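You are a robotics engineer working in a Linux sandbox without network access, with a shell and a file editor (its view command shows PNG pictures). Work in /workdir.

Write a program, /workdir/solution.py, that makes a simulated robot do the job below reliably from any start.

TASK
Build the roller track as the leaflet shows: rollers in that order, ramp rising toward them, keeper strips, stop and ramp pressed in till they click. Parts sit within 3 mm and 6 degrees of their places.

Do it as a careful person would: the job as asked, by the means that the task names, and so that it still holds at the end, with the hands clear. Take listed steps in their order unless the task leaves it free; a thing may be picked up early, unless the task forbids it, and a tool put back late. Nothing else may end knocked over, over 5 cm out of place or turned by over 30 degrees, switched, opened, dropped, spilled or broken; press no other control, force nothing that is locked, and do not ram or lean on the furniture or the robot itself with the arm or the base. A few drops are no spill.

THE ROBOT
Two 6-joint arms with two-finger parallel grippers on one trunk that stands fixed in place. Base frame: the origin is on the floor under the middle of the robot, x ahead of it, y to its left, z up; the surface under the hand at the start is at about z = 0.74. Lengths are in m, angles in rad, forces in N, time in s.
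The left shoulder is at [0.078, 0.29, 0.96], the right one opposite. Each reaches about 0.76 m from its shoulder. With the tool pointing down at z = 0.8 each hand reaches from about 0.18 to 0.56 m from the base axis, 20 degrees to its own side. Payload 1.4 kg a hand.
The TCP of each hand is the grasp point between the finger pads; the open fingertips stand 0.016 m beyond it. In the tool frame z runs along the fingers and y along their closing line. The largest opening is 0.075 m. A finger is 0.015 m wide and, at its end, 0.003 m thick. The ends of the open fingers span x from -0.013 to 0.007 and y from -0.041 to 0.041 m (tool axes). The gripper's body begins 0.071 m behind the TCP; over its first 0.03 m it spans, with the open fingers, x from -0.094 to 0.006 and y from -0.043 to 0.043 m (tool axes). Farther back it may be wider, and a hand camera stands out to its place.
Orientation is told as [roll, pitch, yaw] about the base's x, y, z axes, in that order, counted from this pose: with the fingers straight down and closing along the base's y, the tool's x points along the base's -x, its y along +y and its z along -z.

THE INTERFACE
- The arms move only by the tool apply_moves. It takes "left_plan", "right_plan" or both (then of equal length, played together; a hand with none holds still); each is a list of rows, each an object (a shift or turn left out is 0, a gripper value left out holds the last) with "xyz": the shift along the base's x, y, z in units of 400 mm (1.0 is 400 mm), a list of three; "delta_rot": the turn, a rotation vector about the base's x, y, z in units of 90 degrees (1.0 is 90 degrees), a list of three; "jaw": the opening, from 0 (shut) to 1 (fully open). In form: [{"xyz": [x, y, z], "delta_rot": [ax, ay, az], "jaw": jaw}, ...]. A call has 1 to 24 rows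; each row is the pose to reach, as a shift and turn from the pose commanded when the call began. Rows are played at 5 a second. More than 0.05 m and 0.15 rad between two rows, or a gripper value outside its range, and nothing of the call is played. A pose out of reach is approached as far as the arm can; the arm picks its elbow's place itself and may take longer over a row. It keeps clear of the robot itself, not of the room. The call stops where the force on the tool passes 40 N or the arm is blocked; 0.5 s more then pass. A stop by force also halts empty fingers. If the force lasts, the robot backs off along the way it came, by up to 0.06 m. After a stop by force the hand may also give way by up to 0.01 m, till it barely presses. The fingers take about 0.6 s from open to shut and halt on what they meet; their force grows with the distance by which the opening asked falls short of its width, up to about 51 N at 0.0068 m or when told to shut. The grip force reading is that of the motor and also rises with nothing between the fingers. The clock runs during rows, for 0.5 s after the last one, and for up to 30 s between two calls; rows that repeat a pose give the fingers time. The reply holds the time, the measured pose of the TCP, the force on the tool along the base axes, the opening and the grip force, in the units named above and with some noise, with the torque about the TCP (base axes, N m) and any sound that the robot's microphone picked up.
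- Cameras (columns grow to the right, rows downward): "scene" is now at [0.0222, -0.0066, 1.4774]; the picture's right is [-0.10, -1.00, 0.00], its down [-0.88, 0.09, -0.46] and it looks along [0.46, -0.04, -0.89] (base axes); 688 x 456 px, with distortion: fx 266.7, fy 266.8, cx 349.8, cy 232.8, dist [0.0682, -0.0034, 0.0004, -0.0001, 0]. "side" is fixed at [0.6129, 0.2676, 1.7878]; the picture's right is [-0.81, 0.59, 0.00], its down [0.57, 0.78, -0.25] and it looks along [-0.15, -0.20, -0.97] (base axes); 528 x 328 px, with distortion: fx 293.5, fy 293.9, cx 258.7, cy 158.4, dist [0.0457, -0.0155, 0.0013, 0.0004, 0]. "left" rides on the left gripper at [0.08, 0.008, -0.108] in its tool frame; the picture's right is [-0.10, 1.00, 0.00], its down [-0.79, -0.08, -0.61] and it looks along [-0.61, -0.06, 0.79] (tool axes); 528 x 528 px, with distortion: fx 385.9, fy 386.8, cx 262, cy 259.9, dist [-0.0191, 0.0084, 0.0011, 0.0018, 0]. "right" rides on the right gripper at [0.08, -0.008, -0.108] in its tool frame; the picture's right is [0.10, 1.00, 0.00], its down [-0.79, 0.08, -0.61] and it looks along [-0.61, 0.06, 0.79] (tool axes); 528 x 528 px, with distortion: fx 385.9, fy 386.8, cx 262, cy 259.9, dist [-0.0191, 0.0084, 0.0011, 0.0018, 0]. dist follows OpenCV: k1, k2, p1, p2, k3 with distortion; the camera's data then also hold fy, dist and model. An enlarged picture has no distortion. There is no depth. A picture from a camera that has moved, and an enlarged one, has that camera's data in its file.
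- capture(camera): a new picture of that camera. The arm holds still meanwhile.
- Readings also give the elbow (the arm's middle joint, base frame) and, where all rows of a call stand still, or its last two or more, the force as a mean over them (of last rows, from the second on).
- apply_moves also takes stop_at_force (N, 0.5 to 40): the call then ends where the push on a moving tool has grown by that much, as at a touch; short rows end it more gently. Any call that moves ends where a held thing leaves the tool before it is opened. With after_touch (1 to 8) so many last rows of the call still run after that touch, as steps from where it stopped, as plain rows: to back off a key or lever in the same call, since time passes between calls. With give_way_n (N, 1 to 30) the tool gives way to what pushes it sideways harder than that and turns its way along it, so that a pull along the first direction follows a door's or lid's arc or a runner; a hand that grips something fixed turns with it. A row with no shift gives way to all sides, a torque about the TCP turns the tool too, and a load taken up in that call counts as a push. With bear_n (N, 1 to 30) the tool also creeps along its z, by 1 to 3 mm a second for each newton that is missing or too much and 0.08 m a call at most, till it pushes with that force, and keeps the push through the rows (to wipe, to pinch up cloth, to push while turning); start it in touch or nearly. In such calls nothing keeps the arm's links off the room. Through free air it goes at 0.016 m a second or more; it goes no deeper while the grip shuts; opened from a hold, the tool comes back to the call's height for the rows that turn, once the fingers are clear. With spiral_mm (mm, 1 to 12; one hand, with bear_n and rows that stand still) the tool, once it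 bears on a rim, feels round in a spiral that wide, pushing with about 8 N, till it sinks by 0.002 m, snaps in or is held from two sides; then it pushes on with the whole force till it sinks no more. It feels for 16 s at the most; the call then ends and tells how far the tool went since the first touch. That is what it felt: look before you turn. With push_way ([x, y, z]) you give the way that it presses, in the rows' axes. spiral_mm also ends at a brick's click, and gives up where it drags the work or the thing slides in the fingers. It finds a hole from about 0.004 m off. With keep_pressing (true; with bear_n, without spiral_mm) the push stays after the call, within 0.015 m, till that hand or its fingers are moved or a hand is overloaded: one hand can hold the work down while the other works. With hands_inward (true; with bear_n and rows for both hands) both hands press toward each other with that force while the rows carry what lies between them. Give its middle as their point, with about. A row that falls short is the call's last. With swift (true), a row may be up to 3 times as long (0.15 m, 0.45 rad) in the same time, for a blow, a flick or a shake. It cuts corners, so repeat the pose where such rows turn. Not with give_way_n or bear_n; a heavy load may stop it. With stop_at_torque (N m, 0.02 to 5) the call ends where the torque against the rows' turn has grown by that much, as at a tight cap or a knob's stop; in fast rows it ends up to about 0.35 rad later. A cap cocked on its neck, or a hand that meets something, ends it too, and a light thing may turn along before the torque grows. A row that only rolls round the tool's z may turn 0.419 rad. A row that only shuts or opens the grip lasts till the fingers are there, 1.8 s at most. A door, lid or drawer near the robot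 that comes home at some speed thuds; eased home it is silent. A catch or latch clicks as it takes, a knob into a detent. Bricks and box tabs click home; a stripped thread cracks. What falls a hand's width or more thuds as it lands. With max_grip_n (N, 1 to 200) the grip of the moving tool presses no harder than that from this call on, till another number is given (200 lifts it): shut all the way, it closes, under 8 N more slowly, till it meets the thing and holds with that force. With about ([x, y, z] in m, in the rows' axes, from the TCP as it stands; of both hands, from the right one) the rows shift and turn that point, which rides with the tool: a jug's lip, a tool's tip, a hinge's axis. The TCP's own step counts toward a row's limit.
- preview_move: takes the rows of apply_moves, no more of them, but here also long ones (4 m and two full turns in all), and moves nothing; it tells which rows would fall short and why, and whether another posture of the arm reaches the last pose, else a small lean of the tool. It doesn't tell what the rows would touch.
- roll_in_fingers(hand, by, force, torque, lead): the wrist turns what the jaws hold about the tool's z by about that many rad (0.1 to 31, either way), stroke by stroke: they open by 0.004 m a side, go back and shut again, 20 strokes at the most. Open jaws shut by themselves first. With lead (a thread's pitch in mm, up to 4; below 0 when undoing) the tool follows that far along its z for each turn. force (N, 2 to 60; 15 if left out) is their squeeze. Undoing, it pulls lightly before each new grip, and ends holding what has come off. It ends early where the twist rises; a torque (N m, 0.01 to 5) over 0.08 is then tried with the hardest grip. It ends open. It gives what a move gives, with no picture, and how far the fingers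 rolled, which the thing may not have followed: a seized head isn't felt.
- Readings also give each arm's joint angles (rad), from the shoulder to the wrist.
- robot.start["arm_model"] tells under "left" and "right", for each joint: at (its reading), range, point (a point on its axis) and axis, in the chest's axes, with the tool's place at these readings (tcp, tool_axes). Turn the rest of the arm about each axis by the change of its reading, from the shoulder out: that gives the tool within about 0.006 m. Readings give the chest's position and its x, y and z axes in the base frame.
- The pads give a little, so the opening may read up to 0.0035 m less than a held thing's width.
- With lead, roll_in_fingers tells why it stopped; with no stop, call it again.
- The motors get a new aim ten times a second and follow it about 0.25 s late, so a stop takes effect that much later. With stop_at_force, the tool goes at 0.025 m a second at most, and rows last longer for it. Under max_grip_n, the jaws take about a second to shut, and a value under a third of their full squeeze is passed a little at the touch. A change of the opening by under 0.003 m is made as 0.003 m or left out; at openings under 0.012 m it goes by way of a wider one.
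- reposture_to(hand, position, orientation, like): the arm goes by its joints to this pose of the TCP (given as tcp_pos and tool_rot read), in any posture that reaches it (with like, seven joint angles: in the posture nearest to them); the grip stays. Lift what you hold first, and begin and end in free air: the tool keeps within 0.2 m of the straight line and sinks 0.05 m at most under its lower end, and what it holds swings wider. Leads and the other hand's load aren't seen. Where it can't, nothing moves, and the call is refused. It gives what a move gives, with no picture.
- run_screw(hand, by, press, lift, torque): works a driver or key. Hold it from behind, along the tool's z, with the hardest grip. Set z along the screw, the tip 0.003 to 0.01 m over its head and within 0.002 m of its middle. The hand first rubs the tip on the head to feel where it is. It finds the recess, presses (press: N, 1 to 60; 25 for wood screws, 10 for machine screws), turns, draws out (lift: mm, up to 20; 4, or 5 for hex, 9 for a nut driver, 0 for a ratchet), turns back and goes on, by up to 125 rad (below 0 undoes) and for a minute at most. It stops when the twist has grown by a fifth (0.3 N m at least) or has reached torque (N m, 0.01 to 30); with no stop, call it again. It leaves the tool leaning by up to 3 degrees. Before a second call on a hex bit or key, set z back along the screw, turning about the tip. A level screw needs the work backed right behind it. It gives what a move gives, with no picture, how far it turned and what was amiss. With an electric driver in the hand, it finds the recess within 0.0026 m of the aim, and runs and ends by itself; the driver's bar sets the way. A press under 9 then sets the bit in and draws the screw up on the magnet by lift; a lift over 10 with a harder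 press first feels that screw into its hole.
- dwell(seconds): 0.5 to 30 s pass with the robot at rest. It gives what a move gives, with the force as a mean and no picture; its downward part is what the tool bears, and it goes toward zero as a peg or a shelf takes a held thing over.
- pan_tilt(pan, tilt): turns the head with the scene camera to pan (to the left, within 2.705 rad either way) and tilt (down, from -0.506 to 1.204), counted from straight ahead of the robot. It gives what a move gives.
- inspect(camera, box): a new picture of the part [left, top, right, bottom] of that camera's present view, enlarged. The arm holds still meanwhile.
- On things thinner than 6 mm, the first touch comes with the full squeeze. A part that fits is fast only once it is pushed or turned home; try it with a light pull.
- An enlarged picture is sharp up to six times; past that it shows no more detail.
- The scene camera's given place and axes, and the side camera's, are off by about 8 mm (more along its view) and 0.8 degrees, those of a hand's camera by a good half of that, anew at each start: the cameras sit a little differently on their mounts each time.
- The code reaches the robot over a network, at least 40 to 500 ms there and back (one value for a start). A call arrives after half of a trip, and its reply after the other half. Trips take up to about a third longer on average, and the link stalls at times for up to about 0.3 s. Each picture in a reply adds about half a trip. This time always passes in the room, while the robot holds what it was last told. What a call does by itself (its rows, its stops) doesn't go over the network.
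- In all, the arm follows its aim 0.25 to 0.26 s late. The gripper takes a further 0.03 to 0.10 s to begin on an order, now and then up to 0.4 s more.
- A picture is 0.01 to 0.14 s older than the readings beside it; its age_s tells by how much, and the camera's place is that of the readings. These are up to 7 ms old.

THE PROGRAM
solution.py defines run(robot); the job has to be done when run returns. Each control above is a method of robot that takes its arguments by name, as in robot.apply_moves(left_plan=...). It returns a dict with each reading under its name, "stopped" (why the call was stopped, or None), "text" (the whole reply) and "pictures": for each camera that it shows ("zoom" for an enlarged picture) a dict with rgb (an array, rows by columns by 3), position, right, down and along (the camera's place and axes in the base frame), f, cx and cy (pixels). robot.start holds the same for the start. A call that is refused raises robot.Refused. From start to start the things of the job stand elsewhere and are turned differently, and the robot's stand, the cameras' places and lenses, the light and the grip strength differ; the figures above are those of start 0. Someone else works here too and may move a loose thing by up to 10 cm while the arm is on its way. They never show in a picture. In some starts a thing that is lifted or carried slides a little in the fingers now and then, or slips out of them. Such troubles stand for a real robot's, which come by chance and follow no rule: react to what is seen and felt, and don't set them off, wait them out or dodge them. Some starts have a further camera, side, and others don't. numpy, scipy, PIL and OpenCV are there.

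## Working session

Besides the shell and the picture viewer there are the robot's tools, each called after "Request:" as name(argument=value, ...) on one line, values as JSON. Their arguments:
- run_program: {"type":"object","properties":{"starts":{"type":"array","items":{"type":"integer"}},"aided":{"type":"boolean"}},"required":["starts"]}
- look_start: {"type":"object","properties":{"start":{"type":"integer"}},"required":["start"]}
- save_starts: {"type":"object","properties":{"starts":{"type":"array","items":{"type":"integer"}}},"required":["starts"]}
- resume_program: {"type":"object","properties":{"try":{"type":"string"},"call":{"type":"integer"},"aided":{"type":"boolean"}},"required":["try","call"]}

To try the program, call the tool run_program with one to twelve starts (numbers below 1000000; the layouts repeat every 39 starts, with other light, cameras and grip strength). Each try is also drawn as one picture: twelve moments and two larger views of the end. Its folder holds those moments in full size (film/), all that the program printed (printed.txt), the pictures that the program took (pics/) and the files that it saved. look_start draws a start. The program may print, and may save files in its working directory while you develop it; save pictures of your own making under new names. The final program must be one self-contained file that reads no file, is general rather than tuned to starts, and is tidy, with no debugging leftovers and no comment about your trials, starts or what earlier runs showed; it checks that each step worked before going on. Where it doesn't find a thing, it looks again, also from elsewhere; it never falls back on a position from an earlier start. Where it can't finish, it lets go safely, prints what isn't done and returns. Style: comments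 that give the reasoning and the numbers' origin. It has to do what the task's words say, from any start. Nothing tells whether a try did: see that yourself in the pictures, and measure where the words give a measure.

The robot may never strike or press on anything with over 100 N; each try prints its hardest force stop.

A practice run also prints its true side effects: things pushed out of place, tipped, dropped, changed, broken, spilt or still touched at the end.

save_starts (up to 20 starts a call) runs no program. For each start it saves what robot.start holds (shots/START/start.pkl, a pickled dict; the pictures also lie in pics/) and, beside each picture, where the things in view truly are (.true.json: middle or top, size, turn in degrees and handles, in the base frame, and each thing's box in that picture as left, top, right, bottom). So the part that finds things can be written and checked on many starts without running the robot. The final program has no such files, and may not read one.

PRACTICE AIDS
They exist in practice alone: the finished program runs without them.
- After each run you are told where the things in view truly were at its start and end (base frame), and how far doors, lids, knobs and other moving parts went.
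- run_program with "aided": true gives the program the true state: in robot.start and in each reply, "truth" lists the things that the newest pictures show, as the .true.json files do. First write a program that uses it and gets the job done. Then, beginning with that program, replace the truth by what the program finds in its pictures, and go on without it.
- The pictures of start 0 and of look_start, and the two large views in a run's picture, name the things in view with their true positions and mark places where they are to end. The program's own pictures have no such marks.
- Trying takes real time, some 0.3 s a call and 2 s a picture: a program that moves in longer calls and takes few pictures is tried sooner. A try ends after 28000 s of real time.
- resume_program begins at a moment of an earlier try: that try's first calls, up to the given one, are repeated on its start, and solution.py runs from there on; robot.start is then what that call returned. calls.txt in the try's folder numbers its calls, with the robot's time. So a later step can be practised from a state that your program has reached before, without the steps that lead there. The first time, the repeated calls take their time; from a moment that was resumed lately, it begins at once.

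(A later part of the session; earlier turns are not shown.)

```bash
cd /workdir && cat src/75_sight*
```

```text
# ---------------------------------------------------------------- close looks with a hand's camera

HEAD = 0.035 * UP  # a strip rolls round this point of its head between the fingertips


def other_stances(part, within):
    """The other ways to lie that would cover the same patch of mat, to within that much."""
    kind, T = part.kind, part.T
    level = T[:3, np.argmin(np.abs(T[2, :3]))]
    frame = pose(rot_z(heading(level)), part.middle)
    P = apply(inv(frame) @ T, part.shape.hull)
    found = [T]
    for rest in kind.rests:
        for quarter in range(4):
            R = pose(rot_z(quarter * np.pi / 2)) @ rest
            S = frame @ shift(*(P.min(0) + P.max(0))[:2] / 2, P[:, 2].min()) @ R
            alike = np.abs(np.ptp(apply(R, part.shape.hull), axis=0) - np.ptp(P, axis=0))[:2].max() < within
            if alike and all(apart(S, other @ twin)[1] > 30 * DEG for other in found for twin in kind.twins):
                found.append(S)
    return [] if kind.round else found[1:]


class Sight:
    """A picture of a hand's camera, and what can be measured in it."""

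    def __init__(self, bench, arm):
        self.bench, self.arm, self.pic = bench, arm, arm.look()
        self.tool = arm.T
        other = bench.other(arm)
        self.hands = [own_hand(arm), (make_gripper(other.gap), inv(self.pic.at) @ other.T, 3 * MM)]

    def hiders(self, *without):
        things = self.bench.things + [self.arm.held] * (self.arm.held is not None)
        return self.hands + hiders_in(self.pic, [t for t in things if t not in without])

    def spill(self, part, T):
        """The share of the part's colour round it that it leaves unexplained; that shows up a fit on the wrong edges."""
        paint = part.kind.paints[0]
        if paint in ("white", "black"):  # too much else has these
            return 0.0
        own, others = np.zeros((2, *self.pic.rgb.shape[:2]), np.uint8)
        for t in self.bench.things:
            if t is not part and paint in t.kind.paints:
                silhouette(self.pic, t.shape, t.T, others)
        far = cv2.distanceTransform(1 - silhouette(self.pic, part.shape, T, own), cv2.DIST_L2, 3)
        far = far[self.pic.paint(paint) & (cv2.dilate(others, disc(13)) == 0) & (far < 25)]
        return (far > 3.5).sum() / max(len(far), 1)  # px; blur spreads colour that far

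    def fit(self, part, T, spread):
        """The part's pose near T, and how well that explains the picture."""
        pic, hiders, best = self.pic, self.hiders(part), (T, -1.0)
        for xi in search(pic, part.shape, inv(pic.at) @ T, spread, hiders, 4):
            fit = refine(pic, part.shape, inv(pic.at) @ T, spread, xi, hiders)
            # From near by the edges tell more than the colour, which the hand's shadow changes.
            score = fit.share * (0.3 + 0.7 * painted(pic, part.kind, fit.T, hiders)[0]) - 0.002 * fit.strain
            score = score * min(1.0, fit.seen / 150) - self.spill(part, pic.at @ fit.T)
            best = max(best, (pic.at @ fit.T, score), key=lambda f: f[1])
        return best

    def near(self, part, T, shifts, turns):
        """A fit whose leeway is given in mm and degrees; for a strip along it, across it and upward."""
        axes = rot_z(heading(T[:3, 0])) if part.kind is KEEPER else np.eye(3)
        return self.fit(part, T, play(part.kind, T, np.multiply(shifts, MM), np.multiply(turns, DEG), axes))

    def loose(self, part):
        """Sets a lying part's pose right; tells whether it was found."""
        # Each fit with the lead that it needs over the plainest one.
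        fits = [(self.near(part, T, (3, 3, 0.9), (1.5, 1.5, 3)), 0.04 * (T is not part.T))
                for T in [part.T] + other_stances(part, 0.013)]
        if part.kind is KEEPER:  # slid along its length, it matches all but its ends
            fits.append((self.near(part, part.T, (25, 2, 0.9), (1.5, 0.7, 1.5)), 0.04))
        cradled = part.kind.round and any(map(part.lies_at, cradles(self.bench.fixtures)))
        if max(score for (_, score), _ in fits) < (0.45 if cradled else 0.7):  # a cradle shades and hides a roller
            fits.append((self.near(part, part.T, (7, 7, 6), (8, 8, 8)), 0.1))
        if part.kind.round and not cradled:
            others = [t for t in self.bench.things if t is not part]
            fits += [(self.near(part, grounded(part.kind, pose(R, part.middle), self.bench.eye[:3, 3], others)[0], (4, 4, 3), 9), 0.1)
                     for R in TUMBLES if max(score for (_, score), _ in fits) < 0.7]
        (T, score), _ = max(fits, key=lambda f: f[0][1] - f[1])
        if part.kind is KEEPER and abs(T[2, 2]) < 0.5:  # its roll shows poorly, so the plain one is preferred
            roll = np.arcsin(KEEPER.rests[1][2, 2]) - np.arcsin(T[2, 2])
            flat = T @ pose(None, part.kind.middle) @ pose(rot_x(-roll * np.sign(T[2, 1]))) @ pose(None, -part.kind.middle)
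            fits.append((self.near(part, flat, (3, 3, 0.9), (0.3, 0.7, 1.5)), -0.08))
            (T, score), _ = max(fits, key=lambda f: f[0][1] - f[1])
        note(" loose", part.kind.name, np.round([f[0][1] for f in fits[:5]], 2), "%.2f" % score, mmdeg(T @ inv(part.T) @ pose(None, part.middle))[3:], np.round((apply(T, part.kind.middle) - part.middle) * 1e3, 1), "up %.1f" % (np.arcsin(T[2, 2]) / DEG))
        keep("loose", self.pic, self.arm, items=[(part.kind.name, T)])
        if score > 0.4:
            part.T = upright(T) if part.kind.round else T
        return score > 0.4

    def sits(self, part, seat):
        """Whether a part lies in its seat, the right way round; it may still stand a little proud."""
        there = Thing(part.kind, self.bench.channel.T @ (shift(*seat[:3, 3]) if part.kind.round else seat))
        fits = [self.near(part, T, (1.2, 1.2, 1), (1, 1, 0.7)) for T in [there.T] + other_stances(there, 0.003)]
        note(" sits", part.kind.name, np.round([f[1] for f in fits], 2), mmdeg(inv(there.T) @ fits[0][0]))
        keep("sits", self.pic, self.arm, items=[(part.kind.name, fits[0][0])])
        return there.lies_at(fits[0][0]) and fits[0][1] > max(0.45, max(score for _, score in fits) - 0.06)

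    def offered(self, part):
        """The same for a part in the other hand. Its distance is better known from the arms than from the picture."""
        T, score = self.fit(part, part.T, play(part.kind, part.T, [0.002, 0.002, 0.0005], 1.5 * DEG, self.tool[:3, :3]))
        note(" offered %.2f" % score, mmdeg(pose(self.tool[:3, :3].T) @ shift(*-part.middle) @ T @ inv(part.T) @ pose(self.tool[:3, :3], part.middle)))
        keep("offered", self.pic, self.arm, items=[(part.kind.name, T)])
        if score > 0.3:
            part.T = T
        return score > 0.3

    def in_fingers(self, grip, shifts, turns, roll):
        """A fit of the held part whose leeway is given in mm and degrees, in the tool's axes."""
        part, T, pivot = self.arm.held, self.tool @ grip, apply(self.tool, [0, 0, 0.01])
        spread = play(part.kind, T, np.multiply(shifts, MM), np.multiply(turns, DEG), self.tool[:3, :3], pivot)
        return self.fit(part, T, np.c_[spread, play(part.kind, T, 0, roll * DEG, T[:3, :3], pivot)[:, 3]])

    def held(self):
        """Measures how the part sits in the fingers. It can slide and swing between the pads; only a strip
        can also roll out of their plane."""
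        arm, part, pad = self.arm, self.arm.held, shift(0, 0, 0.01)
        slid = arm.grip @ inv(arm.meant)
        last = pose(rot_y(log_rot(slid[:3, :3])[1]), slid[:3, 3] * [1, 0, 1]) @ arm.meant
        tight, slipped = ((1.2, 0.15, 1), (0.2, 0.8, 0.2)), ((8, 0.2, 4), (0.3, 10, 0.3))
        # Each guess with its leeway, and the lead that it needs over the plainest one. A small part shows
        # its swing poorly, so the grip that was meant stands unless the picture is clearly against it.
        guesses, roll, poor = [(arm.meant, tight, 0), (last, tight, 0.05), (last, slipped, 0.13)], 0, 0.45
        if part.kind is KEEPER:
            grips, roll, poor = [last], 4 * (abs(last[1, 1]) < 0.7), 0.65  # it rolls if held by its edges
            if not roll and arm.gap > arm.width - 0.0005:  # flat, the pads would give 1 mm
                grips, roll = [last @ pose(rot_x(a * DEG), HEAD) @ shift(*-HEAD) for a in (-10, 10)], 3
            guesses = [(grip, *rest) for rest in ((((1.5, 0.15, 1), (0.2, 2, 0.2)), 0), (slipped, 0.04)) for grip in grips]
        fits = [(self.in_fingers(grip, *leeway, roll), lead) for grip, leeway, lead in guesses]
        if max(score for (_, score), _ in fits) < poor:
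            fits.append((self.in_fingers(arm.grip, (4, 2, 4), (10, 8, 8), roll), guesses[-1][2] + 0.04))
        (T, score), _ = max(fits, key=lambda f: f[0][1] - f[1])
        T = T if score > 0.33 else None
        note(" held", "%.2f" % score, "gap %.1f" % (arm.gap * 1e3), T is not None and mmdeg(inv(pad) @ inv(self.tool) @ T @ inv(arm.grip) @ pad))
        keep("held", self.pic, self.arm, items=[(part.kind.name, T if T is not None else self.tool @ arm.grip)])
        if T is not None:
            arm.grip = inv(self.tool) @ T
        part.T = self.tool @ arm.grip
        return T is not None

    def channel(self, seat):
        """Where a seat in the channel lies as this arm sees it, or None; the channel's pose follows."""
        channel = self.bench.channel
        T, shape, hiders = channel.T, self.bench.assembly, self.hiders(channel, *self.bench.seated)
        fits = []
        # Its long edges fit even when it has been pushed along them, so a wider search gets its say too.
        for shifts, yaw, lead in (((2, 2, 1), 0.5, 0.0), ((13, 4, 1), 1.2, 0.06)):
            spread = play(TRACK, T, np.multiply(shifts, MM), np.array([0.3, 0.3, yaw]) * DEG, T[:3, :3], (T @ seat)[:3, 3])
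            fit = fit_shape(self.pic, shape, inv(self.pic.at) @ T, spread, hiders)
            fits.append((self.pic.at @ fit.T, fit.share - 0.002 * fit.strain - lead))
        T, score = max(fits, key=lambda f: f[1])
        note(" channel", "%.2f" % score, mmdeg(inv(channel.T @ shift(*seat[:3, 3])) @ T @ shift(*seat[:3, 3])))
        LOG[-1].setdefault("items", []).append(("channel", T))
        # The notches are all alike, so only a small shift can be told from here.
        if score < 0.44 or apart(T @ seat, channel.T @ seat)[0] > 0.012:
            return None
        R, p = rot_z(heading(T[:3, 0])), (T @ seat)[:3, 3]
        self.bench.move_channel(pose(R, [*(p - R @ seat[:3, 3])[:2], TABLE]))
        return T @ seat
```

```bash
cd /workdir && cat src/80_work.py
```

```text
# ---------------------------------------------------------------- taking, passing and putting parts

def clear_of(terrain, T, points):
    """The tool's pose straight above T in which these points of it are clear of everything."""
    return moved(T, UP * max(0.0, terrain.shortfall(apply(T, points))))


class Handler:
    def __init__(self, bench):
        self.bench, self.arms = bench, bench.arms
        self.trying = None  # the arm at work, and the pose that it is to take

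    def close_on(self, arm, part, grasps, i):
        arm.fingers(0.0)
        note(" gap %.1f of %.1f force %.0f" % (arm.gap * 1e3, grasps.width[i] * 1e3, arm.read("finger_force")))
        # The pads give by up to 3.5 mm.
        if not grasps.width[i] - 0.005 < arm.gap < grasps.span[i] + 0.003:
            raise Trouble(f"the fingers missed the {part.kind.name}")
        # The pads turn and centre the part; in their plane it stays where they found it.
        off = (inv(arm.T) @ part.T @ grasps.at[i])[:3, 3] * [1, 0, 1]
        arm.held, arm.width = part, grasps.width[i]
        arm.grip = arm.meant = shift(*off) @ inv(grasps.held[i])

    def check_hold(self, arm):
        sight = Sight(self.bench, arm)
        if arm.gap < arm.width - 0.005 or not sight.held():
            raise Trouble(f"the {arm.held.kind.name} slipped")
        return sight

    def find(self, sight, part):
        """Sets a lying part's pose right. A low camera may have something in its way, so it also looks from higher up."""
        if not sight.loose(part):
            sight.arm.settle(moved(sight.tool, 0.055 * UP), tries=1)
            if not Sight(self.bench, sight.arm).loose(part):
                raise Trouble(f"the {part.kind.name} is not where it was")

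    def look_over(self, plan, trust):
        """Brings a hand over the part and finds its exact pose; gives that arm and the best grasp.
        With trust, a part that is found in its seat needs neither."""
        bench, part = self.bench, plan.part
        for _ in range(3):
            (cost, arm, i), g = plan.first_step(), plan.grasps
            if arm is None and part.lies_at(bench.channel.T @ plan.seat):
                return None, None
            if arm is None:
                raise Trouble(f"no way to take the {part.kind.name}")
            T = part.T @ g.at[i]
            self.trying = arm, T
            note("pick", part.kind.name, arm.hand, "cost %.1f" % cost, np.round(part.middle, 3), describe(g, i))
            bench.park(bench.other(arm))
            hover = moved(clear_of(bench.terrain(), T, hand_points(FULL_GAP)), 0.012 * UP)
            # Wide open fingers hide least of the part, but near the robot's body there is no room for them.
            gap = FULL_GAP if arm.leeway(hover) > 0.1 else min(g.span[i] + SPARE, FULL_GAP)
            arm.travel(moved(hover, RUN_UP * UP), bench.terrain(), jaw=gap)
            arm.settle(hover, tries=1)
            sight = Sight(bench, arm)
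            if trust and norm(apply(bench.channel.T @ plan.seat, part.kind.middle) - part.middle) < 0.02:
                if sight.channel(plan.seat) is not None and sight.sits(part, plan.seat):
                    return None, None
            self.find(sight, part)
            far, turn = apart(T, part.T @ g.at[i])
            if far < 0.007 and turn < 8 * DEG:
                return arm, i
        raise Trouble(f"the pictures of the {part.kind.name} disagree")

    def pick(self, arm, part, g, i):
        # Where there is room the fingers open wider, since one that comes down on a part's edge tips it.
        T, spans, rest = part.T @ g.at[i], g.span[i] + np.arange(0, 0.013, 0.004), self.bench.terrain(part)
        costs = np.maximum.accumulate(hand_costs(arm, rest, np.array([T] * len(spans)), spans))
        gap = min(spans[np.argmin(costs - 100 * spans)] + SPARE, FULL_GAP)
        if g is GRASPS[ROLLER]:  # the fingertips must shut over the walls on which it rests
            T = moved(T, np.clip(rest.shortfall(apply(T, finger_points(g.width[i]))) - MM, 0, 0.003) * UP)
        start = clear_of(self.bench.terrain(), T, hand_points(gap))
        arm.fingers(gap)
        # A lying strip's edges are 4 and 5 mm high; only a touch gets the fingertips surely that low.
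        lower = 0.008 * (part.kind is KEEPER and abs(part.T[2, 2]) < 0.5)
        aim = moved(T, -lower * UP)
        for _ in range(3):
            arm.settle(start)
            arm.glide(start, aim)
            if lower or (arm.T - T)[2, 3] > (-0.0015 if part.kind.round else -0.0022):
                break
            note(" deep", np.round((arm.T - T)[:3, 3] * 1e3, 1))
            aim = moved(aim, 0.8 * (T - arm.T)[:3, 3])  # a joint that turns back on the way may overshoot
        note(" down", np.round((arm.T - T)[:3, 3] * 1e3, 1), arm.read("ft_force"), "open %.0f" % (gap * 1e3))
        if (arm.T - T)[2, 3] > max(0.0055, lower):
            raise Trouble(f"the fingers met something beside the {part.kind.name}")
        self.close_on(arm, part, g, i)
        arm.nudge(0.05 * UP, 6)
        self.check_hold(arm)

    def drag(self, plan):
        """Pulls a part that no hand can take, with the shut fingertips pressed on it."""
        bench, part, (arm, T, pull, end) = self.bench, plan.part, plan.way
        self.trying = arm, T
        note("drag", part.kind.name, arm.hand, np.round(T[:3, 3], 3), np.round(T[:3, 2], 2), np.round(pull, 3))
        bench.park(bench.other(arm))
        above = moved(clear_of(bench.terrain(), T, hand_points(0)), 0.005 * UP)
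        arm.travel(moved(above, RUN_UP * UP), bench.terrain(), jaw=0.0)
        arm.settle(above, tries=2)
        was = part.T
        self.find(Sight(bench, arm), part)
        T = moved(T, apply(part.T @ inv(was), T[:3, 3]) - T[:3, 3])
        pressed = moved(T, -0.014 * UP)  # that presses with about 4 N
        arm.glide(above, pressed)
        # The hand trails its aim by 7 to 20 mm, so the aim goes on until the readings show the whole pull.
        start, aim, more = arm.T, pressed, norm(pull) + 0.007
        for _ in range(3):
            aim, before = moved(aim, more * unit(pull)), aim
            arm.glide(before, aim, 0.004)
            more = min(norm(pull) + 0.002 - (arm.T - start)[:3, 3] @ unit(pull), 0.012)
            note("   pulled", np.round((arm.T - start)[:3, 3] * 1e3), arm.read("ft_force"))
            if more < 0.004:
                break
        arm.glide(aim, moved(T, pull + 0.04 * UP))
        part.T, part.trail = end, part.trail + [was]
        bench.review()

    def hand_over(self, giver, T, grasps, i):
        bench, part, taker = self.bench, giver.held, self.bench.other(giver)
        note("to", taker.hand, describe(grasps, i))
        bench.park(taker)
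        self.trying = giver, T @ inv(giver.grip)
        giver.travel(T @ inv(giver.grip), bench.terrain())
        giver.settle(T @ inv(giver.grip), tries=1)
        self.check_hold(giver)
        at, gap = part.T @ grasps.at[i], min(grasps.width[i] + 3 * SPARE, FULL_GAP)
        back = -at[:3, 2]
        self.trying = taker, at
        taker.retreat = back, gap
        taker.travel(moved(at, STAND_OFF * back), bench.terrain_with(giver), jaw=gap)
        taker.settle(moved(at, 0.04 * back), back=back, tries=1)
        self.check_hold(giver)
        if not Sight(bench, taker).offered(part):
            raise Trouble(f"the {part.kind.name} doesn't show to the other hand")
        at = part.T @ grasps.at[i]
        start = moved(at, 0.022 * back)
        taker.settle(start, back=back)
        taker.glide(start, at)
        note(" in", np.round((taker.T - at)[:3, 3] * 1e3, 1))
        self.close_on(taker, part, grasps, i)
        taker.retreat, giver.retreat = None, (-giver.T[:3, 2], min(giver.width + 2 * SPARE, FULL_GAP))
        self.withdraw(giver)
        self.check_hold(taker)
        return taker

    def withdraw(self, arm):
        """Takes a hand away from the other one. If the robot finds them too near, it cuts the calls short
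        until a row leads far enough out."""
        (back, gap), arm.held, arm.retreat = arm.retreat, None, None
        arm.fingers(gap, may_stop=True)
        arm.nudge(0.038 * back, 1 if arm.adrift else 3, may_stop=True)
        arm.nudge(0.062 * back, 2, may_stop=True)
        self.bench.park(arm)

    def line_up(self, arm, goal, seat):
        """Holds the part just above its goal and gives that goal as a picture shows it, with the part."""
        for _ in range(3):
            T = goal @ inv(arm.grip)
            self.trying = arm, T
            points = np.vstack([hand_points(arm.gap), apply(arm.grip, arm.held.kind.skin)])
            above = clear_of(self.bench.terrain(), T, points)
            if apart(arm.T, above)[0] > 0.05:
                arm.travel(moved(above, RUN_UP * UP), self.bench.terrain())
            arm.settle(above, tries=2)
            sight = self.check_hold(arm)
            if seat is not None:
                goal = sight.channel(seat)
                if goal is None:
                    raise Trouble("the channel is not where it was")
            far, turn = apart(T, goal @ inv(arm.grip))
            if far < 0.003 and turn < 2 * DEG:
                break
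        return goal, (above - T)[2, 3]

    def let_go(self, arm, spare=SPARE):
        part = arm.held
        part.T = arm.T @ arm.grip
        arm.fingers(arm.width + spare)
        arm.held = None
        arm.nudge(0.04 * UP, 6)

    def sink(self, arm, T, rim, deep, lift, rubs=()):
        """Lowers the part toward T in short stages, and tells whether it got deep enough. The fits leave 0.4 mm
        a side, and the hand lands that far off by chance; so a part that comes down on a rim is rubbed round on it."""
        level, rubs = rim - 0.006, list(rubs)
        arm.approach(moved(T, level * UP), run=lift + 0.012 - level)
        if norm((arm.T - T)[:2, 3]) > 0.0025:  # the approach went astray
            rubs, level = [], -1.0
        while True:
            high = (arm.T - T)[2, 3]
            note("   sink %.0f" % (level * 1e3), np.round((arm.T - T)[:3, 3] * 1e3, 1), arm.read("ft_force"))
            if high < 0.0025 or -0.01 < level <= 0 and high < deep:
                return True
            # Friction alone leaves the hand up to 4 mm short of its aim.
            if high - level < 0.007 and level > -0.005:
                level, was = max(level - 0.007, -0.005), level
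                arm.glide(moved(T, was * UP), moved(T, level * UP), 0.004)
            elif rubs:
                level, radius = max(high - 0.007, -0.005), rubs.pop(0)
                turns = np.linspace(0, 1, 19)
                arm.trace([moved(T, rot_z(3 * np.pi * t) @ [radius * min(1, 6 * t, 6 - 6 * t), 0, level]) for t in turns])
                note("   rub %.1f" % (radius * 1e3))
            else:
                arm.learn(moved(T, high * UP))
                arm.glide(moved(T, (high - 0.007) * UP), moved(T, lift * UP))
                return False

    def slot_in(self, arm, channel, seat, skew, roll):
        """A strip fits between its groove's end blocks more closely than a picture can place it. So it goes in
        slanting, inner end first: down along the wall's outside, then on against the middle block, then level.
        At first its upper end is swung out by `skew` degrees, so that it is the lower one that finds the wall.
        Its web is swung inward under its head by `roll` degrees.
        Gives 0 if it went in, 1 if it landed outside of the groove, and -1 if on the wall."""
        along, out = np.sign(seat[:2, 3])

        def at(back, beside, high, lean=2, *turns):
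            # High up, each degree that the hand leans out would cost 4 mm of its reach.
            rolled = pose(rot_x(-out * (roll if high < 30 else min(roll, 0)) * DEG), HEAD) @ shift(*-HEAD)
            return channel @ slanted(seat, back, beside, high, lean, *turns) @ rolled @ pose(seat[:3, :3]) @ inv(arm.grip)

        def off_by(T):
            return (arm.T - T)[:3, 3] @ channel[:3, :3] * [along, out, 1] / MM

        top, leaning, low = [at(*off, 5, skew) for off in WAY_IN]
        arm.settle(top, 0.002, apply(arm.grip, arm.held.shape.hull), unit((top - leaning)[:3, 3]), 3)
        arm.glide(top, leaning)
        note("   wall", np.round(off_by(leaning), 1), arm.read("ft_force"))
        if off_by(leaning)[2] > 5 or norm(off_by(leaning)) > 15:
            note("   low", np.round(off_by(low), 1), arm.read("ft_force"))
            arm.glide(arm.T, top)
            return -1
        arm.glide(leaning, low, 0.003)
        note("   low", np.round(off_by(low), 1), arm.read("ft_force"))
        if off_by(low)[2] > 7 or abs(off_by(low)[1]) > 7:  # on the lip, or outside of it
            arm.glide(arm.T, top)
            return 1
        for back in range(5, -16, -4):
            low, was = at(back, -1, 11), low
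            arm.glide(was, low, 0.002)
            note("   slide", back, np.round(off_by(low), 1), arm.read("ft_force"))
            # The block shows as a lag, which friction alone can bring to 7 mm for a moment.
            if off_by(low)[0] > (4.5 if back < 0 else 9):
                break
        else:  # no block, so no groove
            arm.glide(arm.T, top)
            return 1
        end = back + off_by(low)[0]
        down = at(end - 3, -1, -1, 0, 0)
        arm.glide(low, down, 0.003)
        note("   level", np.round(off_by(down), 1), arm.read("ft_force"))
        arm.glide(down, at(end, 0, 2, 0, 0))
        return 0

    def insert(self, arm, seat):
        part, fit = arm.held, FITS[arm.held.shape]
        aim, roll = moved(seat, fit.drop * UP), 0
        # The camera tells least how a long part points and rolls, and how far off a small one is. So these are varied.
        for skew, nearer in ((1, 0), (1.6, 1.7), (0.3, -1.7), (1, 3.2), (2.2, -3.2), (-1, 0)):
            goal, lift = self.line_up(arm, self.bench.channel.T @ aim, aim)
            if part.kind is KEEPER:
                missed = self.slot_in(arm, goal @ inv(aim), seat, skew, roll)
                roll = np.clip(roll + 4 * missed, -12, 12)
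            else:
                T = goal @ inv(arm.grip)
                T = moved(T, nearer * MM * unit(np.cross(UP, T[:3, 1])))
                missed = not self.sink(arm, T, fit.rim - fit.drop, fit.deep - fit.drop, lift, (0.0015, 0.003))
            if not missed:
                break
        else:
            raise Trouble(f"the {part.kind.name} doesn't go in")
        note("inserted", skew, nearer)
        self.let_go(arm, SPARE * 0.6)
        part.T = self.bench.channel.T @ (shift(*seat[:3, 3]) if part.kind.round else seat)
        arm.fingers(max(arm.gap, 0.04))
        sight = Sight(self.bench, arm)
        sight.channel(seat)
        if not sight.sits(part, seat):
            sight.loose(part)
            raise Trouble(f"the {part.kind.name} is not in its seat")

    def set_down(self, arm, goal):
        _, lift = self.line_up(arm, moved(goal, 0.012 * UP), None)
        self.sink(arm, goal @ inv(arm.grip), 0.006, 0.0, lift + 0.012)
        self.let_go(arm)

    def put_away(self, arm):
        """Sets what the hand holds on the mat, however it is held."""
        terrain = self.bench.terrain()
        points = np.vstack([hand_points(arm.gap)[::4], apply(arm.grip, arm.held.kind.skin[::5])])
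        # The hand tilts as far as it must to lay a roller or a strip nearly flat.
        length = arm.grip[:3, :3] @ (Y * arm.held.kind.round + X * (arm.held.kind is KEEPER))
        out = min((0, 20, -20, 40, -40), key=lambda out: max(abs(tool_turn(0, out)[2] @ length), 0.2))
        tools = np.array([pose(R, (x, y, TABLE - (points @ R[2]).min())) for yaw in range(0, 360, 45)
                          for R in [tool_turn(yaw, out)] for x in np.arange(0.24, 0.58, 0.03) for y in np.arange(-0.6, 0.6, 0.03)])
        P = carried(tools, points)
        blocked = (terrain.room(P) < len(MARGINS)) | ~self.bench.mat[cell(P)] & (P[..., 2] < TABLE + 0.04)
        costs = reach_costs(arm, tools, arm.gap + SPARE) + blocked.sum(1) + 10 * np.abs(tools[:, 0, 3] - 0.35)
        costs += 30 * terrain.overhang(tools @ np.append(apply(arm.grip, arm.held.kind.middle), 1)) + np.abs(tools[:, 1, 3])
        T = tools[costs.argmin()]
        note("put away", arm.held.kind.name, np.round(T[:3, 3], 3), "%.1f" % costs.min())
        arm.travel(moved(T, 0.04 * UP), terrain)
        arm.approach(moved(T, 0.015 * UP))
        arm.glide(moved(T, 0.015 * UP), T, 0.004, may_stop=True)
        self.let_go(arm)

    def press(self, part, along, limit):
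        """Presses on a part, `along` off its middle, with the shut fingertips till it snaps or the force
        reads the limit. Tells whether it snapped, and how far above its seat the first touch came."""
        bench, terrain, top = self.bench, self.bench.terrain(part), np.array([along, 0, FITS[part.shape].top])
        spot = apply(part.T, top)
        tools = [fingertips_on(arm, spot, (0, 8, 16, 24, -12, -24)) for arm in self.arms]
        costs = np.array([goal_costs(arm, terrain, T, np.zeros(len(T))) for arm, T in zip(self.arms, tools)])
        k, i = np.unravel_index(costs.argmin(), costs.shape)
        arm, T = self.trying = self.arms[k], tools[k][i]
        note("press", part.kind.name, arm.hand, "%.1f" % costs.min(), np.round(T[:3, 2], 2))
        bench.park(bench.other(arm))
        arm.travel(moved(T, (0.016 + RUN_UP) * UP), bench.terrain(), jaw=0.0)
        arm.settle(moved(T, 0.016 * UP), tries=1)
        seat = Sight(bench, arm).channel(part.seat)
        if seat is None:
            raise Trouble("the channel is not where it was")
        T = moved(T, apply(seat, top) - spot)
        above = moved(T, 0.016 * UP)
        arm.settle(above)
        snaps = bench.link.snaps
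        arm.glide(above, moved(T, -0.007 * UP), 0.004)
        q, touch = arm.q, arm.T
        high = (touch - T)[2, 3]
        note("   touch", np.round((touch - T)[:3, 3] * 1e3, 1), arm.read("ft_force"))
        # The strips lie near the channel's edge, so the push leans 6 degrees toward its middle, lest it tip.
        way = bench.channel.T[:3, :3] @ unit([0, -0.1 * np.sign(part.seat[1, 3]), -1])
        push, force = 4.0, 0.0
        while -0.005 < high < 0.008 and bench.link.snaps == snaps and force < limit and push < 50 and not arm.adrift:
            push, was = push + np.clip((limit + 1 - force) / 2, 1.5, 7), push
            arm.bear(q, np.outer(np.linspace(was, push, 3)[1:], way))
            force = norm(arm.read("ft_force"))
            note("   press %.0f" % push, np.round((arm.T - T)[:3, 3] * 1e3, 1), arm.read("ft_force"))
        # The arm eases off slowly: the channel is light, and a hand that springs back drags it along.
        if not arm.adrift:
            arm.bear(q, np.outer(np.linspace(push, 0, 6)[1:], way))
        arm.glide(touch, moved(above, 0.02 * UP))
        return bench.link.snaps > snaps, high

    def move(self, plan, trust):
        """Takes a part a stage toward its seat, and tells whether it is there."""
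        bench, part = self.bench, plan.part
        arm = next((arm for arm in self.arms if arm.held is part), None)
        if arm is None:
            arm, i = self.look_over(plan, trust)
            if arm is None:
                return True
            self.pick(arm, part, plan.grasps, i)
        for _ in range(4):
            what, T, i = plan.next_stop(arm)
            if what is None:
                break
            if what == "air":
                arm = self.hand_over(arm, T, plan.grasps, i)
                continue
            if what == "goal" or part.kind.round:
                self.insert(arm, moved(inv(bench.channel.T) @ T, -FITS[part.shape].drop * UP))
            else:
                self.set_down(arm, T)
            return what == "goal"
        self.put_away(arm)
        raise Trouble(f"no way on for the {part.kind.name}")

    def get_clear(self):
        """After a trouble: the hands go up and away, and keep only what they still surely hold."""
        if self.trying:
            self.trying[0].shunned.append(self.trying[1])
        for arm in sorted(self.arms, key=lambda arm: arm.retreat is None):
            if arm.held and arm.gap < arm.width - 0.005:
                arm.held = None
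            if arm.retreat is not None:
                self.withdraw(arm)
            elif arm.T[2, 3] < TABLE + 0.1:
                if not arm.held:
                    arm.fingers(arm.gap + SPARE, may_stop=True)
                arm.nudge(0.05 * UP, 6, may_stop=True)
```

```bash
cd /workdir && cat src/90_job.py src/70_bench.py
```

```text
# ---------------------------------------------------------------- the job

MOST_STAGES, MOST_TROUBLES = 80, 30  # a smooth job takes about 20 stages
SETBACKS = (Trouble, ValueError, IndexError, cv2.error)  # an odd picture may also upset a computation


class Lost(Trouble):
    """A part is nowhere to be seen."""


class Job:
    def __init__(self, robot):
        self.bench = Bench(robot)
        self.handler = Handler(self.bench)
        self.doubted = []  # seats in which a part would not go home
        self.pops = 0  # those that have been seen to
        self.failures = {}  # by part

    def undone(self, places=PLACES):
        sitting = [self.bench.sitting(seat) for _, seat in places]
        return [place for place, part in zip(places, sitting) if not (part and (part.fast or part.kind.round))]

    def prepare(self):
        """The fixtures are the yardstick for the arms, so none may move while they are measured."""
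        for _ in range(3):
            self.bench.survey()
            if self.bench.calibrate() and not self.bench.review():
                return
        raise Trouble("the hands' cameras don't make out the bench")

    def choices(self, places):
        """Shares the parts out among the places; gives the pairs of part and seat in the order to try them."""
        bench, ranked = self.bench, []
        for kind in dict.fromkeys(kind for kind, _ in places):
            # A seated roller may have to move on, to free the only notch that another one can be brought to.
            parts = [p for p in bench.parts if p.kind is kind and (p.seat is None or kind.round)]
            seats = [seat for k, seat in places if k is kind and (kind.round or not bench.sitting(seat))]
            if not parts or not seats:
                continue
            costs = rough_costs(bench, kind, parts, seats)
            costs += 5 * (costs > 0) * np.array([[p.seat is not None] for p in parts])
            for i, j in zip(*linear_sum_assignment(costs)):
                part, seat, cost = parts[i], seats[j], costs[i, j]
                others = [p for p in bench.parts if p is not part and p in bench.things]
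                if bench.sitting(seat) is part:
                    continue
                # Rollers that need a free notch on their way go first. Of the strips, the standing ones
                # are in the way of the others, and so is one that lies on another.
                rank = -cost if kind.round else cost - 30 * part.T[2, 2] - 1000 * (part.middle[2] - TABLE)
                rank += 20 * self.failures.get(part, 0) - 500 * (cost == 0) - 1000 * (part not in bench.things)
                place = apply(bench.channel.T @ seat, kind.middle)
                ranked.append((rank + 200 * any(norm(p.middle - place) < 0.02 for p in others), part, seat))
        if not ranked:
            raise Lost("a part is missing")
        return [choice[1:] for choice in sorted(ranked, key=lambda choice: choice[0])]

    def plan_for(self, choices):
        """A plan that brings one of the parts to its seat, or else one that makes a part easier to take."""
        bench = self.bench
        for part, seat in choices:
            plan = Plan(bench, part, seat)
            if part not in bench.things or plan.first_step()[1]:
                return plan
        for part, seat in choices:
            # What has been tried in vain counts against either way.
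            detour = Detour(bench, part, seat)
            cost = detour.first_step()[0] + 5 * self.failures.get(part, 0)
            if cost > 12:  # dragging takes that much at least
                dragging = Dragging(bench, part, seat)
                if dragging.way and dragging.cost + 3 * len(part.trail) < cost:
                    return dragging
            if cost < NEVER or part.lies_at(bench.channel.T @ seat):
                return detour
        raise Trouble(f"no hand reaches the {choices[0][0].kind.name}")

    def press_home(self, part):
        """One that doesn't snap is pressed harder and at other spots. If it lies low and still stays silent,
        it was home before, given that a snap is unaccounted for or that putting it in anew hasn't helped."""
        link, heights = self.bench.link, []
        for along, limit in zip((0, 0.052, -0.052) if part.kind is KEEPER else (0, 0), (33, 37, 37)):
            part.fast, high = self.handler.press(part, along, limit)
            heights.append(high)
            note("pressed", part.fast, "%.1f" % (high * 1e3), truth(part.kind.name.split()[-1], part.middle))
            if part.fast:
                return
        heard = link.snaps - link.pops > sum(other.fast for other in self.bench.seated)
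        part.fast = np.abs(heights).max() < 0.004 and (heard or any(seat is part.seat for seat in self.doubted))
        if not part.fast:
            self.doubted.append(part.seat)
            part.seat = None
            raise Trouble(f"the {part.kind.name} doesn't click")

    def stage(self, places):
        """One stage of work on these places."""
        bench = self.bench
        for arm in bench.arms:
            if arm.held and (self.failures.get(arm.held, 0) % 3 == 2 or all(arm.held.kind is not kind for kind, _ in places)):
                self.handler.put_away(arm)
                bench.review()
        for _, seat in self.undone(places):
            if bench.sitting(seat) and not any(arm.held for arm in bench.arms):
                return self.press_home(bench.sitting(seat))
        choices = self.choices(places)
        choices = [(part, seat) for part, seat in choices if part not in bench.things or bench.astray(part)] or choices
        plan = self.plan_for(choices)
        part, seat = plan.part, plan.seat
        part.seat, snaps = None, bench.link.snaps
        try:
            if isinstance(plan, Dragging):
                return self.handler.drag(plan)
            there = self.handler.move(plan, all(seat is not other for other in self.doubted))
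        except Trouble:
            self.failures[part] = self.failures.get(part, 0) + 1
            raise
        if there:
            part.seat, part.fast = seat, bench.link.snaps > snaps and not part.kind.round
            bench.move_channel(bench.channel.T)
            note("SEATED", part.kind.name, "t %.0f" % bench.link.last["time_s"], truth(part.kind.name.split()[-1], part.middle), truth("channel"))

    def work(self):
        troubles, upset = 0, False
        for _ in range(MOST_STAGES):
            try:
                if upset:
                    self.handler.get_clear()
                    self.bench.review()
                    upset = False
                if self.bench.link.pops > self.pops:  # the sound doesn't tell which part came out
                    self.pops = self.bench.link.pops
                    for part in self.bench.seated:
                        part.fast = False
                    self.bench.review()
                places = next((step for step in STEPS if self.undone(step)), None)
                if places is None:
                    return
                self.handler.trying = None
                self.stage(places)
                if not self.undone(places):  # a look at the whole before the next step
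                    self.bench.review()
                    checkpoint(self.bench, "step%d" % [s is places for s in STEPS].index(True))
            except SETBACKS as trouble:
                note("TROUBLE", trouble if isinstance(trouble, Trouble) else traceback.format_exc())
                troubles, upset = troubles + (6 if isinstance(trouble, Lost) else 1), True
                if troubles > MOST_TROUBLES:
                    raise

    def leave(self):
        """Hands empty and clear of the work."""
        with suppress(Trouble):
            if any(arm.held or arm.T[2, 3] < TABLE + 0.1 for arm in self.bench.arms):
                self.handler.get_clear()
        for arm in self.bench.arms:
            with suppress(Trouble):
                if arm.held:
                    self.handler.put_away(arm)
                self.bench.park(arm)


def run(robot):
    job = Job(robot)
    try:
        job.prepare()
        checkpoint(job.bench, "cal")
        job.work()
    except SETBACKS as trouble:
        print("Gave up:", trouble)
    finally:
        job.leave()
    undone = job.undone()
    print("Not done: " + ", ".join(kind.name for kind, _ in undone) if undone else "The roller track is built.")


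# ---------------------------------------------------------------- the bench as the robot knows it

# In the order of the search: strips may lie on other things, and the dark ramp is what is left over.
PARTS = sorted((kind for kind, _ in PLACES), key=lambda kind: kind is not KEEPER)


def tool_turn(yaw, out=0.0, lean=0.0):
    """Tool orientation by its yaw, its tilt away from the camera's side and its lean, in degrees."""
    return rot_z(yaw * DEG) @ rot_y(-out * DEG) @ rot_x(lean * DEG) @ DOWN


def without_fingers(pic, tool):
    """Blanks the wedge of a hand's picture that the shut fingers hide, and the gripper's body below it."""
    wedge = np.round(pic.pixels(apply(tool, np.array([(10, 0, 35), (10, 32, -50), (10, -32, -50)]) * MM))).astype(np.int32)
    pic.rgb = cv2.fillConvexPoly(pic.rgb.copy(), wedge, (0, 0, 0))
    pic.rgb[wedge[1:, 1].min():] = 0
    return pic


class Bench:
    def __init__(self, robot):
        self.link = Link(robot)
        self.arms = [Arm(self.link, hand) for hand in HANDS]
        self.tall, self.inland = np.zeros(GRID, np.float32), np.c_[VIEW_X, VIEW_Y]
        self.fixtures, self.parts = [], []
        self.eye = self.area = self.mat = None  # the scene camera's pose; the free mat in its view and on the grid

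    @property
    def things(self):
        """All that lies on the bench."""
        return self.fixtures + [p for p in self.parts if all(p is not arm.held for arm in self.arms)]

    @property
    def channel(self):
        return self.fixtures[0]

    @property
    def seated(self):
        return [p for p in self.parts if p.seat is not None]

    @property
    def assembly(self):
        """The channel's shape with the parts that sit in it; they hide most of its own edges."""
        return compound([Thing(TRACK, np.eye(4))] + [Thing(p.kind, p.seat) for p in self.seated])

    def sitting(self, seat):
        return next((p for p in self.seated if apart(p.seat, seat)[0] < 0.01), None)

    def astray(self, part):
        """Whether a part has fallen on the channel."""
        P = np.abs(apply(inv(self.channel.T) @ part.T, part.kind.skin))
        cradled = part.kind.round and any(map(part.lies_at, cradles([self.channel])))
        return part.seat is None and not cradled and ((P[:, 0] < 0.24) & (P[:, 1] < 0.022)).any()

    def missing(self, parts):
        kinds = list(PARTS)
        for part in parts:
            kinds.remove(part.kind)
        return kinds

    def move_channel(self, T):
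        self.channel.T = T
        for part in self.seated:
            part.T = T @ part.seat

    def other(self, arm):
        return self.arms[1 - self.arms.index(arm)]

    def terrain(self, *without):
        return Terrain(self.tall, self.inland, [t for t in self.things if t not in without])

    def terrain_with(self, arm):
        """The terrain for the other hand, when this one holds a part in the middle."""
        hand = Thing(TRACK, arm.T)
        hand.shape = make_gripper(arm.gap)
        return Terrain(self.tall, self.inland, self.things + [hand, arm.held])

    def resting_places(self, part, terrain):
        """Where a part can be set down on its way: a roller in a free notch, others on free mat."""
        others = [t for t in self.things if t is not part]
        if part.kind.round:
            return [T @ twin for T in cradles([self.channel]) for twin in SPINS
                    if all(norm(t.middle - T[:3, 3]) > 0.03 for t in others if t.kind.round)]
        if part.kind is KEEPER:
            return []
        free = (terrain.maps[..., 0] < TABLE) & self.mat
        room = cv2.distanceTransform(free.astype(np.uint8), cv2.DIST_L2, 3)
        rows, cols = np.indices(GRID)
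        places = []
        for x, y in ((0.33, 0.45), (0.33, 0.2), (0.3, 0), (0.33, -0.2), (0.33, -0.45)):
            r, c = cell(np.array([x, y]))
            merit = np.minimum(room, 70) - 0.25 * np.hypot(rows - r, cols - c)
            r, c = np.unravel_index(merit.argmax(), GRID)
            if room[r, c] > 40:
                places += [pose(rot_z(yaw), [VIEW_X[1] - r * MM, VIEW_Y[1] - c * MM, TABLE]) @ rest
                           for yaw in np.arange(0, 360, 45) * DEG for rest in part.kind.rests[:2]]
        return places

    def park(self, arm):
        """Out of the scene camera's view and of the other arm's way; with a load, over the mat's corner."""
        side = SIDE[arm.hand]
        goal = pose(tool_turn(45 * side), [0.2, 0.52 * side, 1.0])
        if arm.held:
            goal = pose(tool_turn(45 * side, 25), [*np.clip([0.3, 0.55 * side], *self.inland), 0.95])
        if apart(arm.T, goal)[0] > 0.03:
            arm.travel(goal, self.terrain(), 0.03)
        if arm.adrift and not arm.held:
            with suppress(Trouble):  # the next approach finds the aim too, only less well
                arm.regain_aim()

    def overview(self):
        """The bench from above: the scene camera's whole view, and seven enlarged parts of it."""
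        for arm in self.arms:
            self.park(arm)
        whole = self.link.picture("scene")
        pictures = [whole]
        half = 0.31 * whole.f[0] * np.array([1, whole.size[1] / whole.size[0]])
        for x, y in [(0.29, y) for y in (0.47, 0.16, -0.16, -0.47)] + [(0.63, y) for y in (0.38, 0, -0.38)]:
            u = np.clip(whole.pixels(np.array([x, y, TABLE])), half + 1, whole.size - half - 1)
            pictures.append(self.link.enlarged("scene", np.r_[u - half, u + half]))
        return top_view(pictures)

    def survey(self):
        """The first look. The head stays as it is afterward, so that all overviews agree."""
        for tilt in (1.0, 0.88, 1.12):
            self.link.call("pan_tilt", pan=0.0, tilt=tilt)
            view = self.overview()
            self.area, cards = bench_area(view)
            self.fixtures = find_fixtures(view, self.area)
            note("survey", np.round([t.score for t in self.fixtures], 2))
            if len(self.fixtures) == 5:
                break
        if not self.fixtures or self.channel.kind is not TRACK:
            raise Trouble("the channel isn't to be seen")
        self.eye, self.mat = view.at, on_grid(view, self.area) > 0
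        self.inland = inland_of(self.mat)
        self.parts = find_parts(view, self.area, PARTS, self.fixtures)
        note(" parts", [(p.kind.name[:3], round(float(p.score), 2)) for p in self.parts])
        keep("view", view, items=[(t.kind.name, t.T) for t in self.things])
        self.tall = tall_things(view, self.area, cards, self.things)

    def has_left(self, part, view):
        """Whether a seated part is seen to be gone. It may be hidden, and under a strip a roller can't get out."""
        if any(p.fast and (p is part or p.kind is KEEPER and abs(p.seat[0, 3] - part.seat[0, 3]) < 0.1) for p in self.seated):
            return False
        hiders = hiders_in(view, [p for p in self.parts if p in self.things and p.seat is None], 15 * MM)
        return painted(view, part.kind, inv(view.at) @ part.T, hiders)[1] > 0.6 and find_as_before(view, part, self.things) < 0.15

    def review(self, search=True):
        """Finds channel and parts anew, and checks the seated ones. Tells whether the channel had moved."""
        view = self.overview()
        view.at = self.eye
        cards = bench_area(view)[1]
        T = find_channel_again(view, self.area, self.assembly, self.channel.T, self.fixtures[1:])
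        if T is None:
            raise Trouble("the channel isn't to be seen")
        shifted = apart(T, self.channel.T)[0] > 0.003 or apart(T, self.channel.T)[1] > 0.8 * DEG
        if shifted:
            self.move_channel(T)
        sure = self.seated + [arm.held for arm in self.arms if arm.held]
        loose = [p for p in self.parts if p not in sure]
        self.parts = sure + find_parts(view, self.area, self.missing(sure), self.fixtures + self.seated, loose)
        gone = [part for part in self.seated if self.has_left(part, view)]
        self.parts = [part for part in self.parts if part not in gone]
        self.parts += find_parts(view, self.area, [part.kind for part in gone], self.things)
        note(" review", [(p.kind.name[:3] + "*" * (p.seat is not None) + "+" * (p not in loose + sure), round(float(p.score), 2)) for p in self.parts])
        keep("view", view, items=[(t.kind.name, t.T) for t in self.things])
        self.tall = tall_things(view, self.area, cards, self.things)
        if search and self.missing(self.parts):
            self.search()
            self.tall = tall_things(view, self.area, cards, self.things)
        return shifted

    def search(self):
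        """Looks for the missing parts from near by, with the hands' cameras."""
        for arm in self.arms:
            for (x, out), y in product(((0.24, 0), (0.4, 12), (0.58, 24)), (0.45, 0.15)):
                T = view_pose(arm, tool_turn(0, out), np.array([x, y * SIDE[arm.hand], TABLE]), 0.36, (262, 110))
                if arm.held or not self.missing(self.parts) or arm.leeway(T) < 0.08:
                    continue
                arm.travel(T, self.terrain(), 0.03, jaw=0.0)
                view = top_view([without_fingers(arm.look(), arm.T)])
                area = self.area & cv2.erode(view.rgb.any(2).astype(np.uint8), disc(9))
                found = find_parts(view, area, self.missing(self.parts), self.things)
                note(" search", arm.hand, x, y, [(p.kind.name[:3], round(float(p.score), 2)) for p in found])
                keep("search", view, items=[(t.kind.name, t.T) for t in found])
                self.parts += [p for p in found if p.score > 0.35]
            self.park(arm)

    def sight_poses(self, arm, terrain):
        """Views of the fixtures, with the wrist in all the ways that the work will need. Where one is out of
        reach, the nearest other point of a fixture takes its place."""
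        side, hand = SIDE[arm.hand], hand_points(FULL_GAP)[::3]
        ends = [apply(self.channel.T, [x, 0, 0.02]) for x in (-0.15, 0.15)]
        end, middle = max(ends, key=lambda p: p[1] * side), self.channel.middle
        rack, holder = [max((t.middle for t in self.fixtures if t.kind is kind), key=lambda p: p[1] * side, default=end)
                        for kind in (ROLLER_RACK, STRIP_HOLDER)]
        points = [apply(t.T, t.kind.middle + k * t.shape.hull.max(0) * X) for t in self.fixtures for k in (0, -0.4, 0.4, -0.8, 0.8)]
        for wanted, yaw, out, lean, distance in (
                (end, -20, 0, 0, 0.36), (end, 0, 20, 0, 0.27), (end, 40, 0, -15, 0.28), (rack, 80, 0, 0, 0.27),
                (rack, 0, -10, 15, 0.28), (end, -50, -15, 0, 0.29), (end, -90, 0, 0, 0.25), (holder, -90, 0, 25, 0.26),
                (middle, -80, 25, 10, 0.26), (middle, -40, 10, -20, 0.27), (middle, -10, 30, 0, 0.25),
                (end, 0, -10, 0, 0.25)):
            for point in [wanted] + sorted(points, key=lambda p: norm(p - wanted)):
                T = view_pose(arm, tool_turn(yaw * side, out, lean * side), point, distance)
                T = moved(T, UP * max(0.0, terrain.shortfall(apply(T, hand)) + 0.055))
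                if arm.leeway(T) > 0.1:
                    yield T
                    break

    def calibrate(self):
        """Tells whether both hands saw enough."""
        calibration = Calibration(self.arms, self.fixtures)
        terrain, seen = self.terrain(), []
        for arm in self.arms:
            for gap in (0.02, FULL_GAP):
                arm.fingers(gap)
                calibration.see_fingers(arm)
            seen.append(0)
            for T in self.sight_poses(arm, terrain):
                with suppress(Trouble):  # one view less does no harm
                    arm.travel(T, terrain, 0.055)
                    arm.settle(T, tries=1)
                    seen[-1] += calibration.see_fixtures(arm, self.parts) > 0
            self.park(arm)
        return min(seen) >= 6
```

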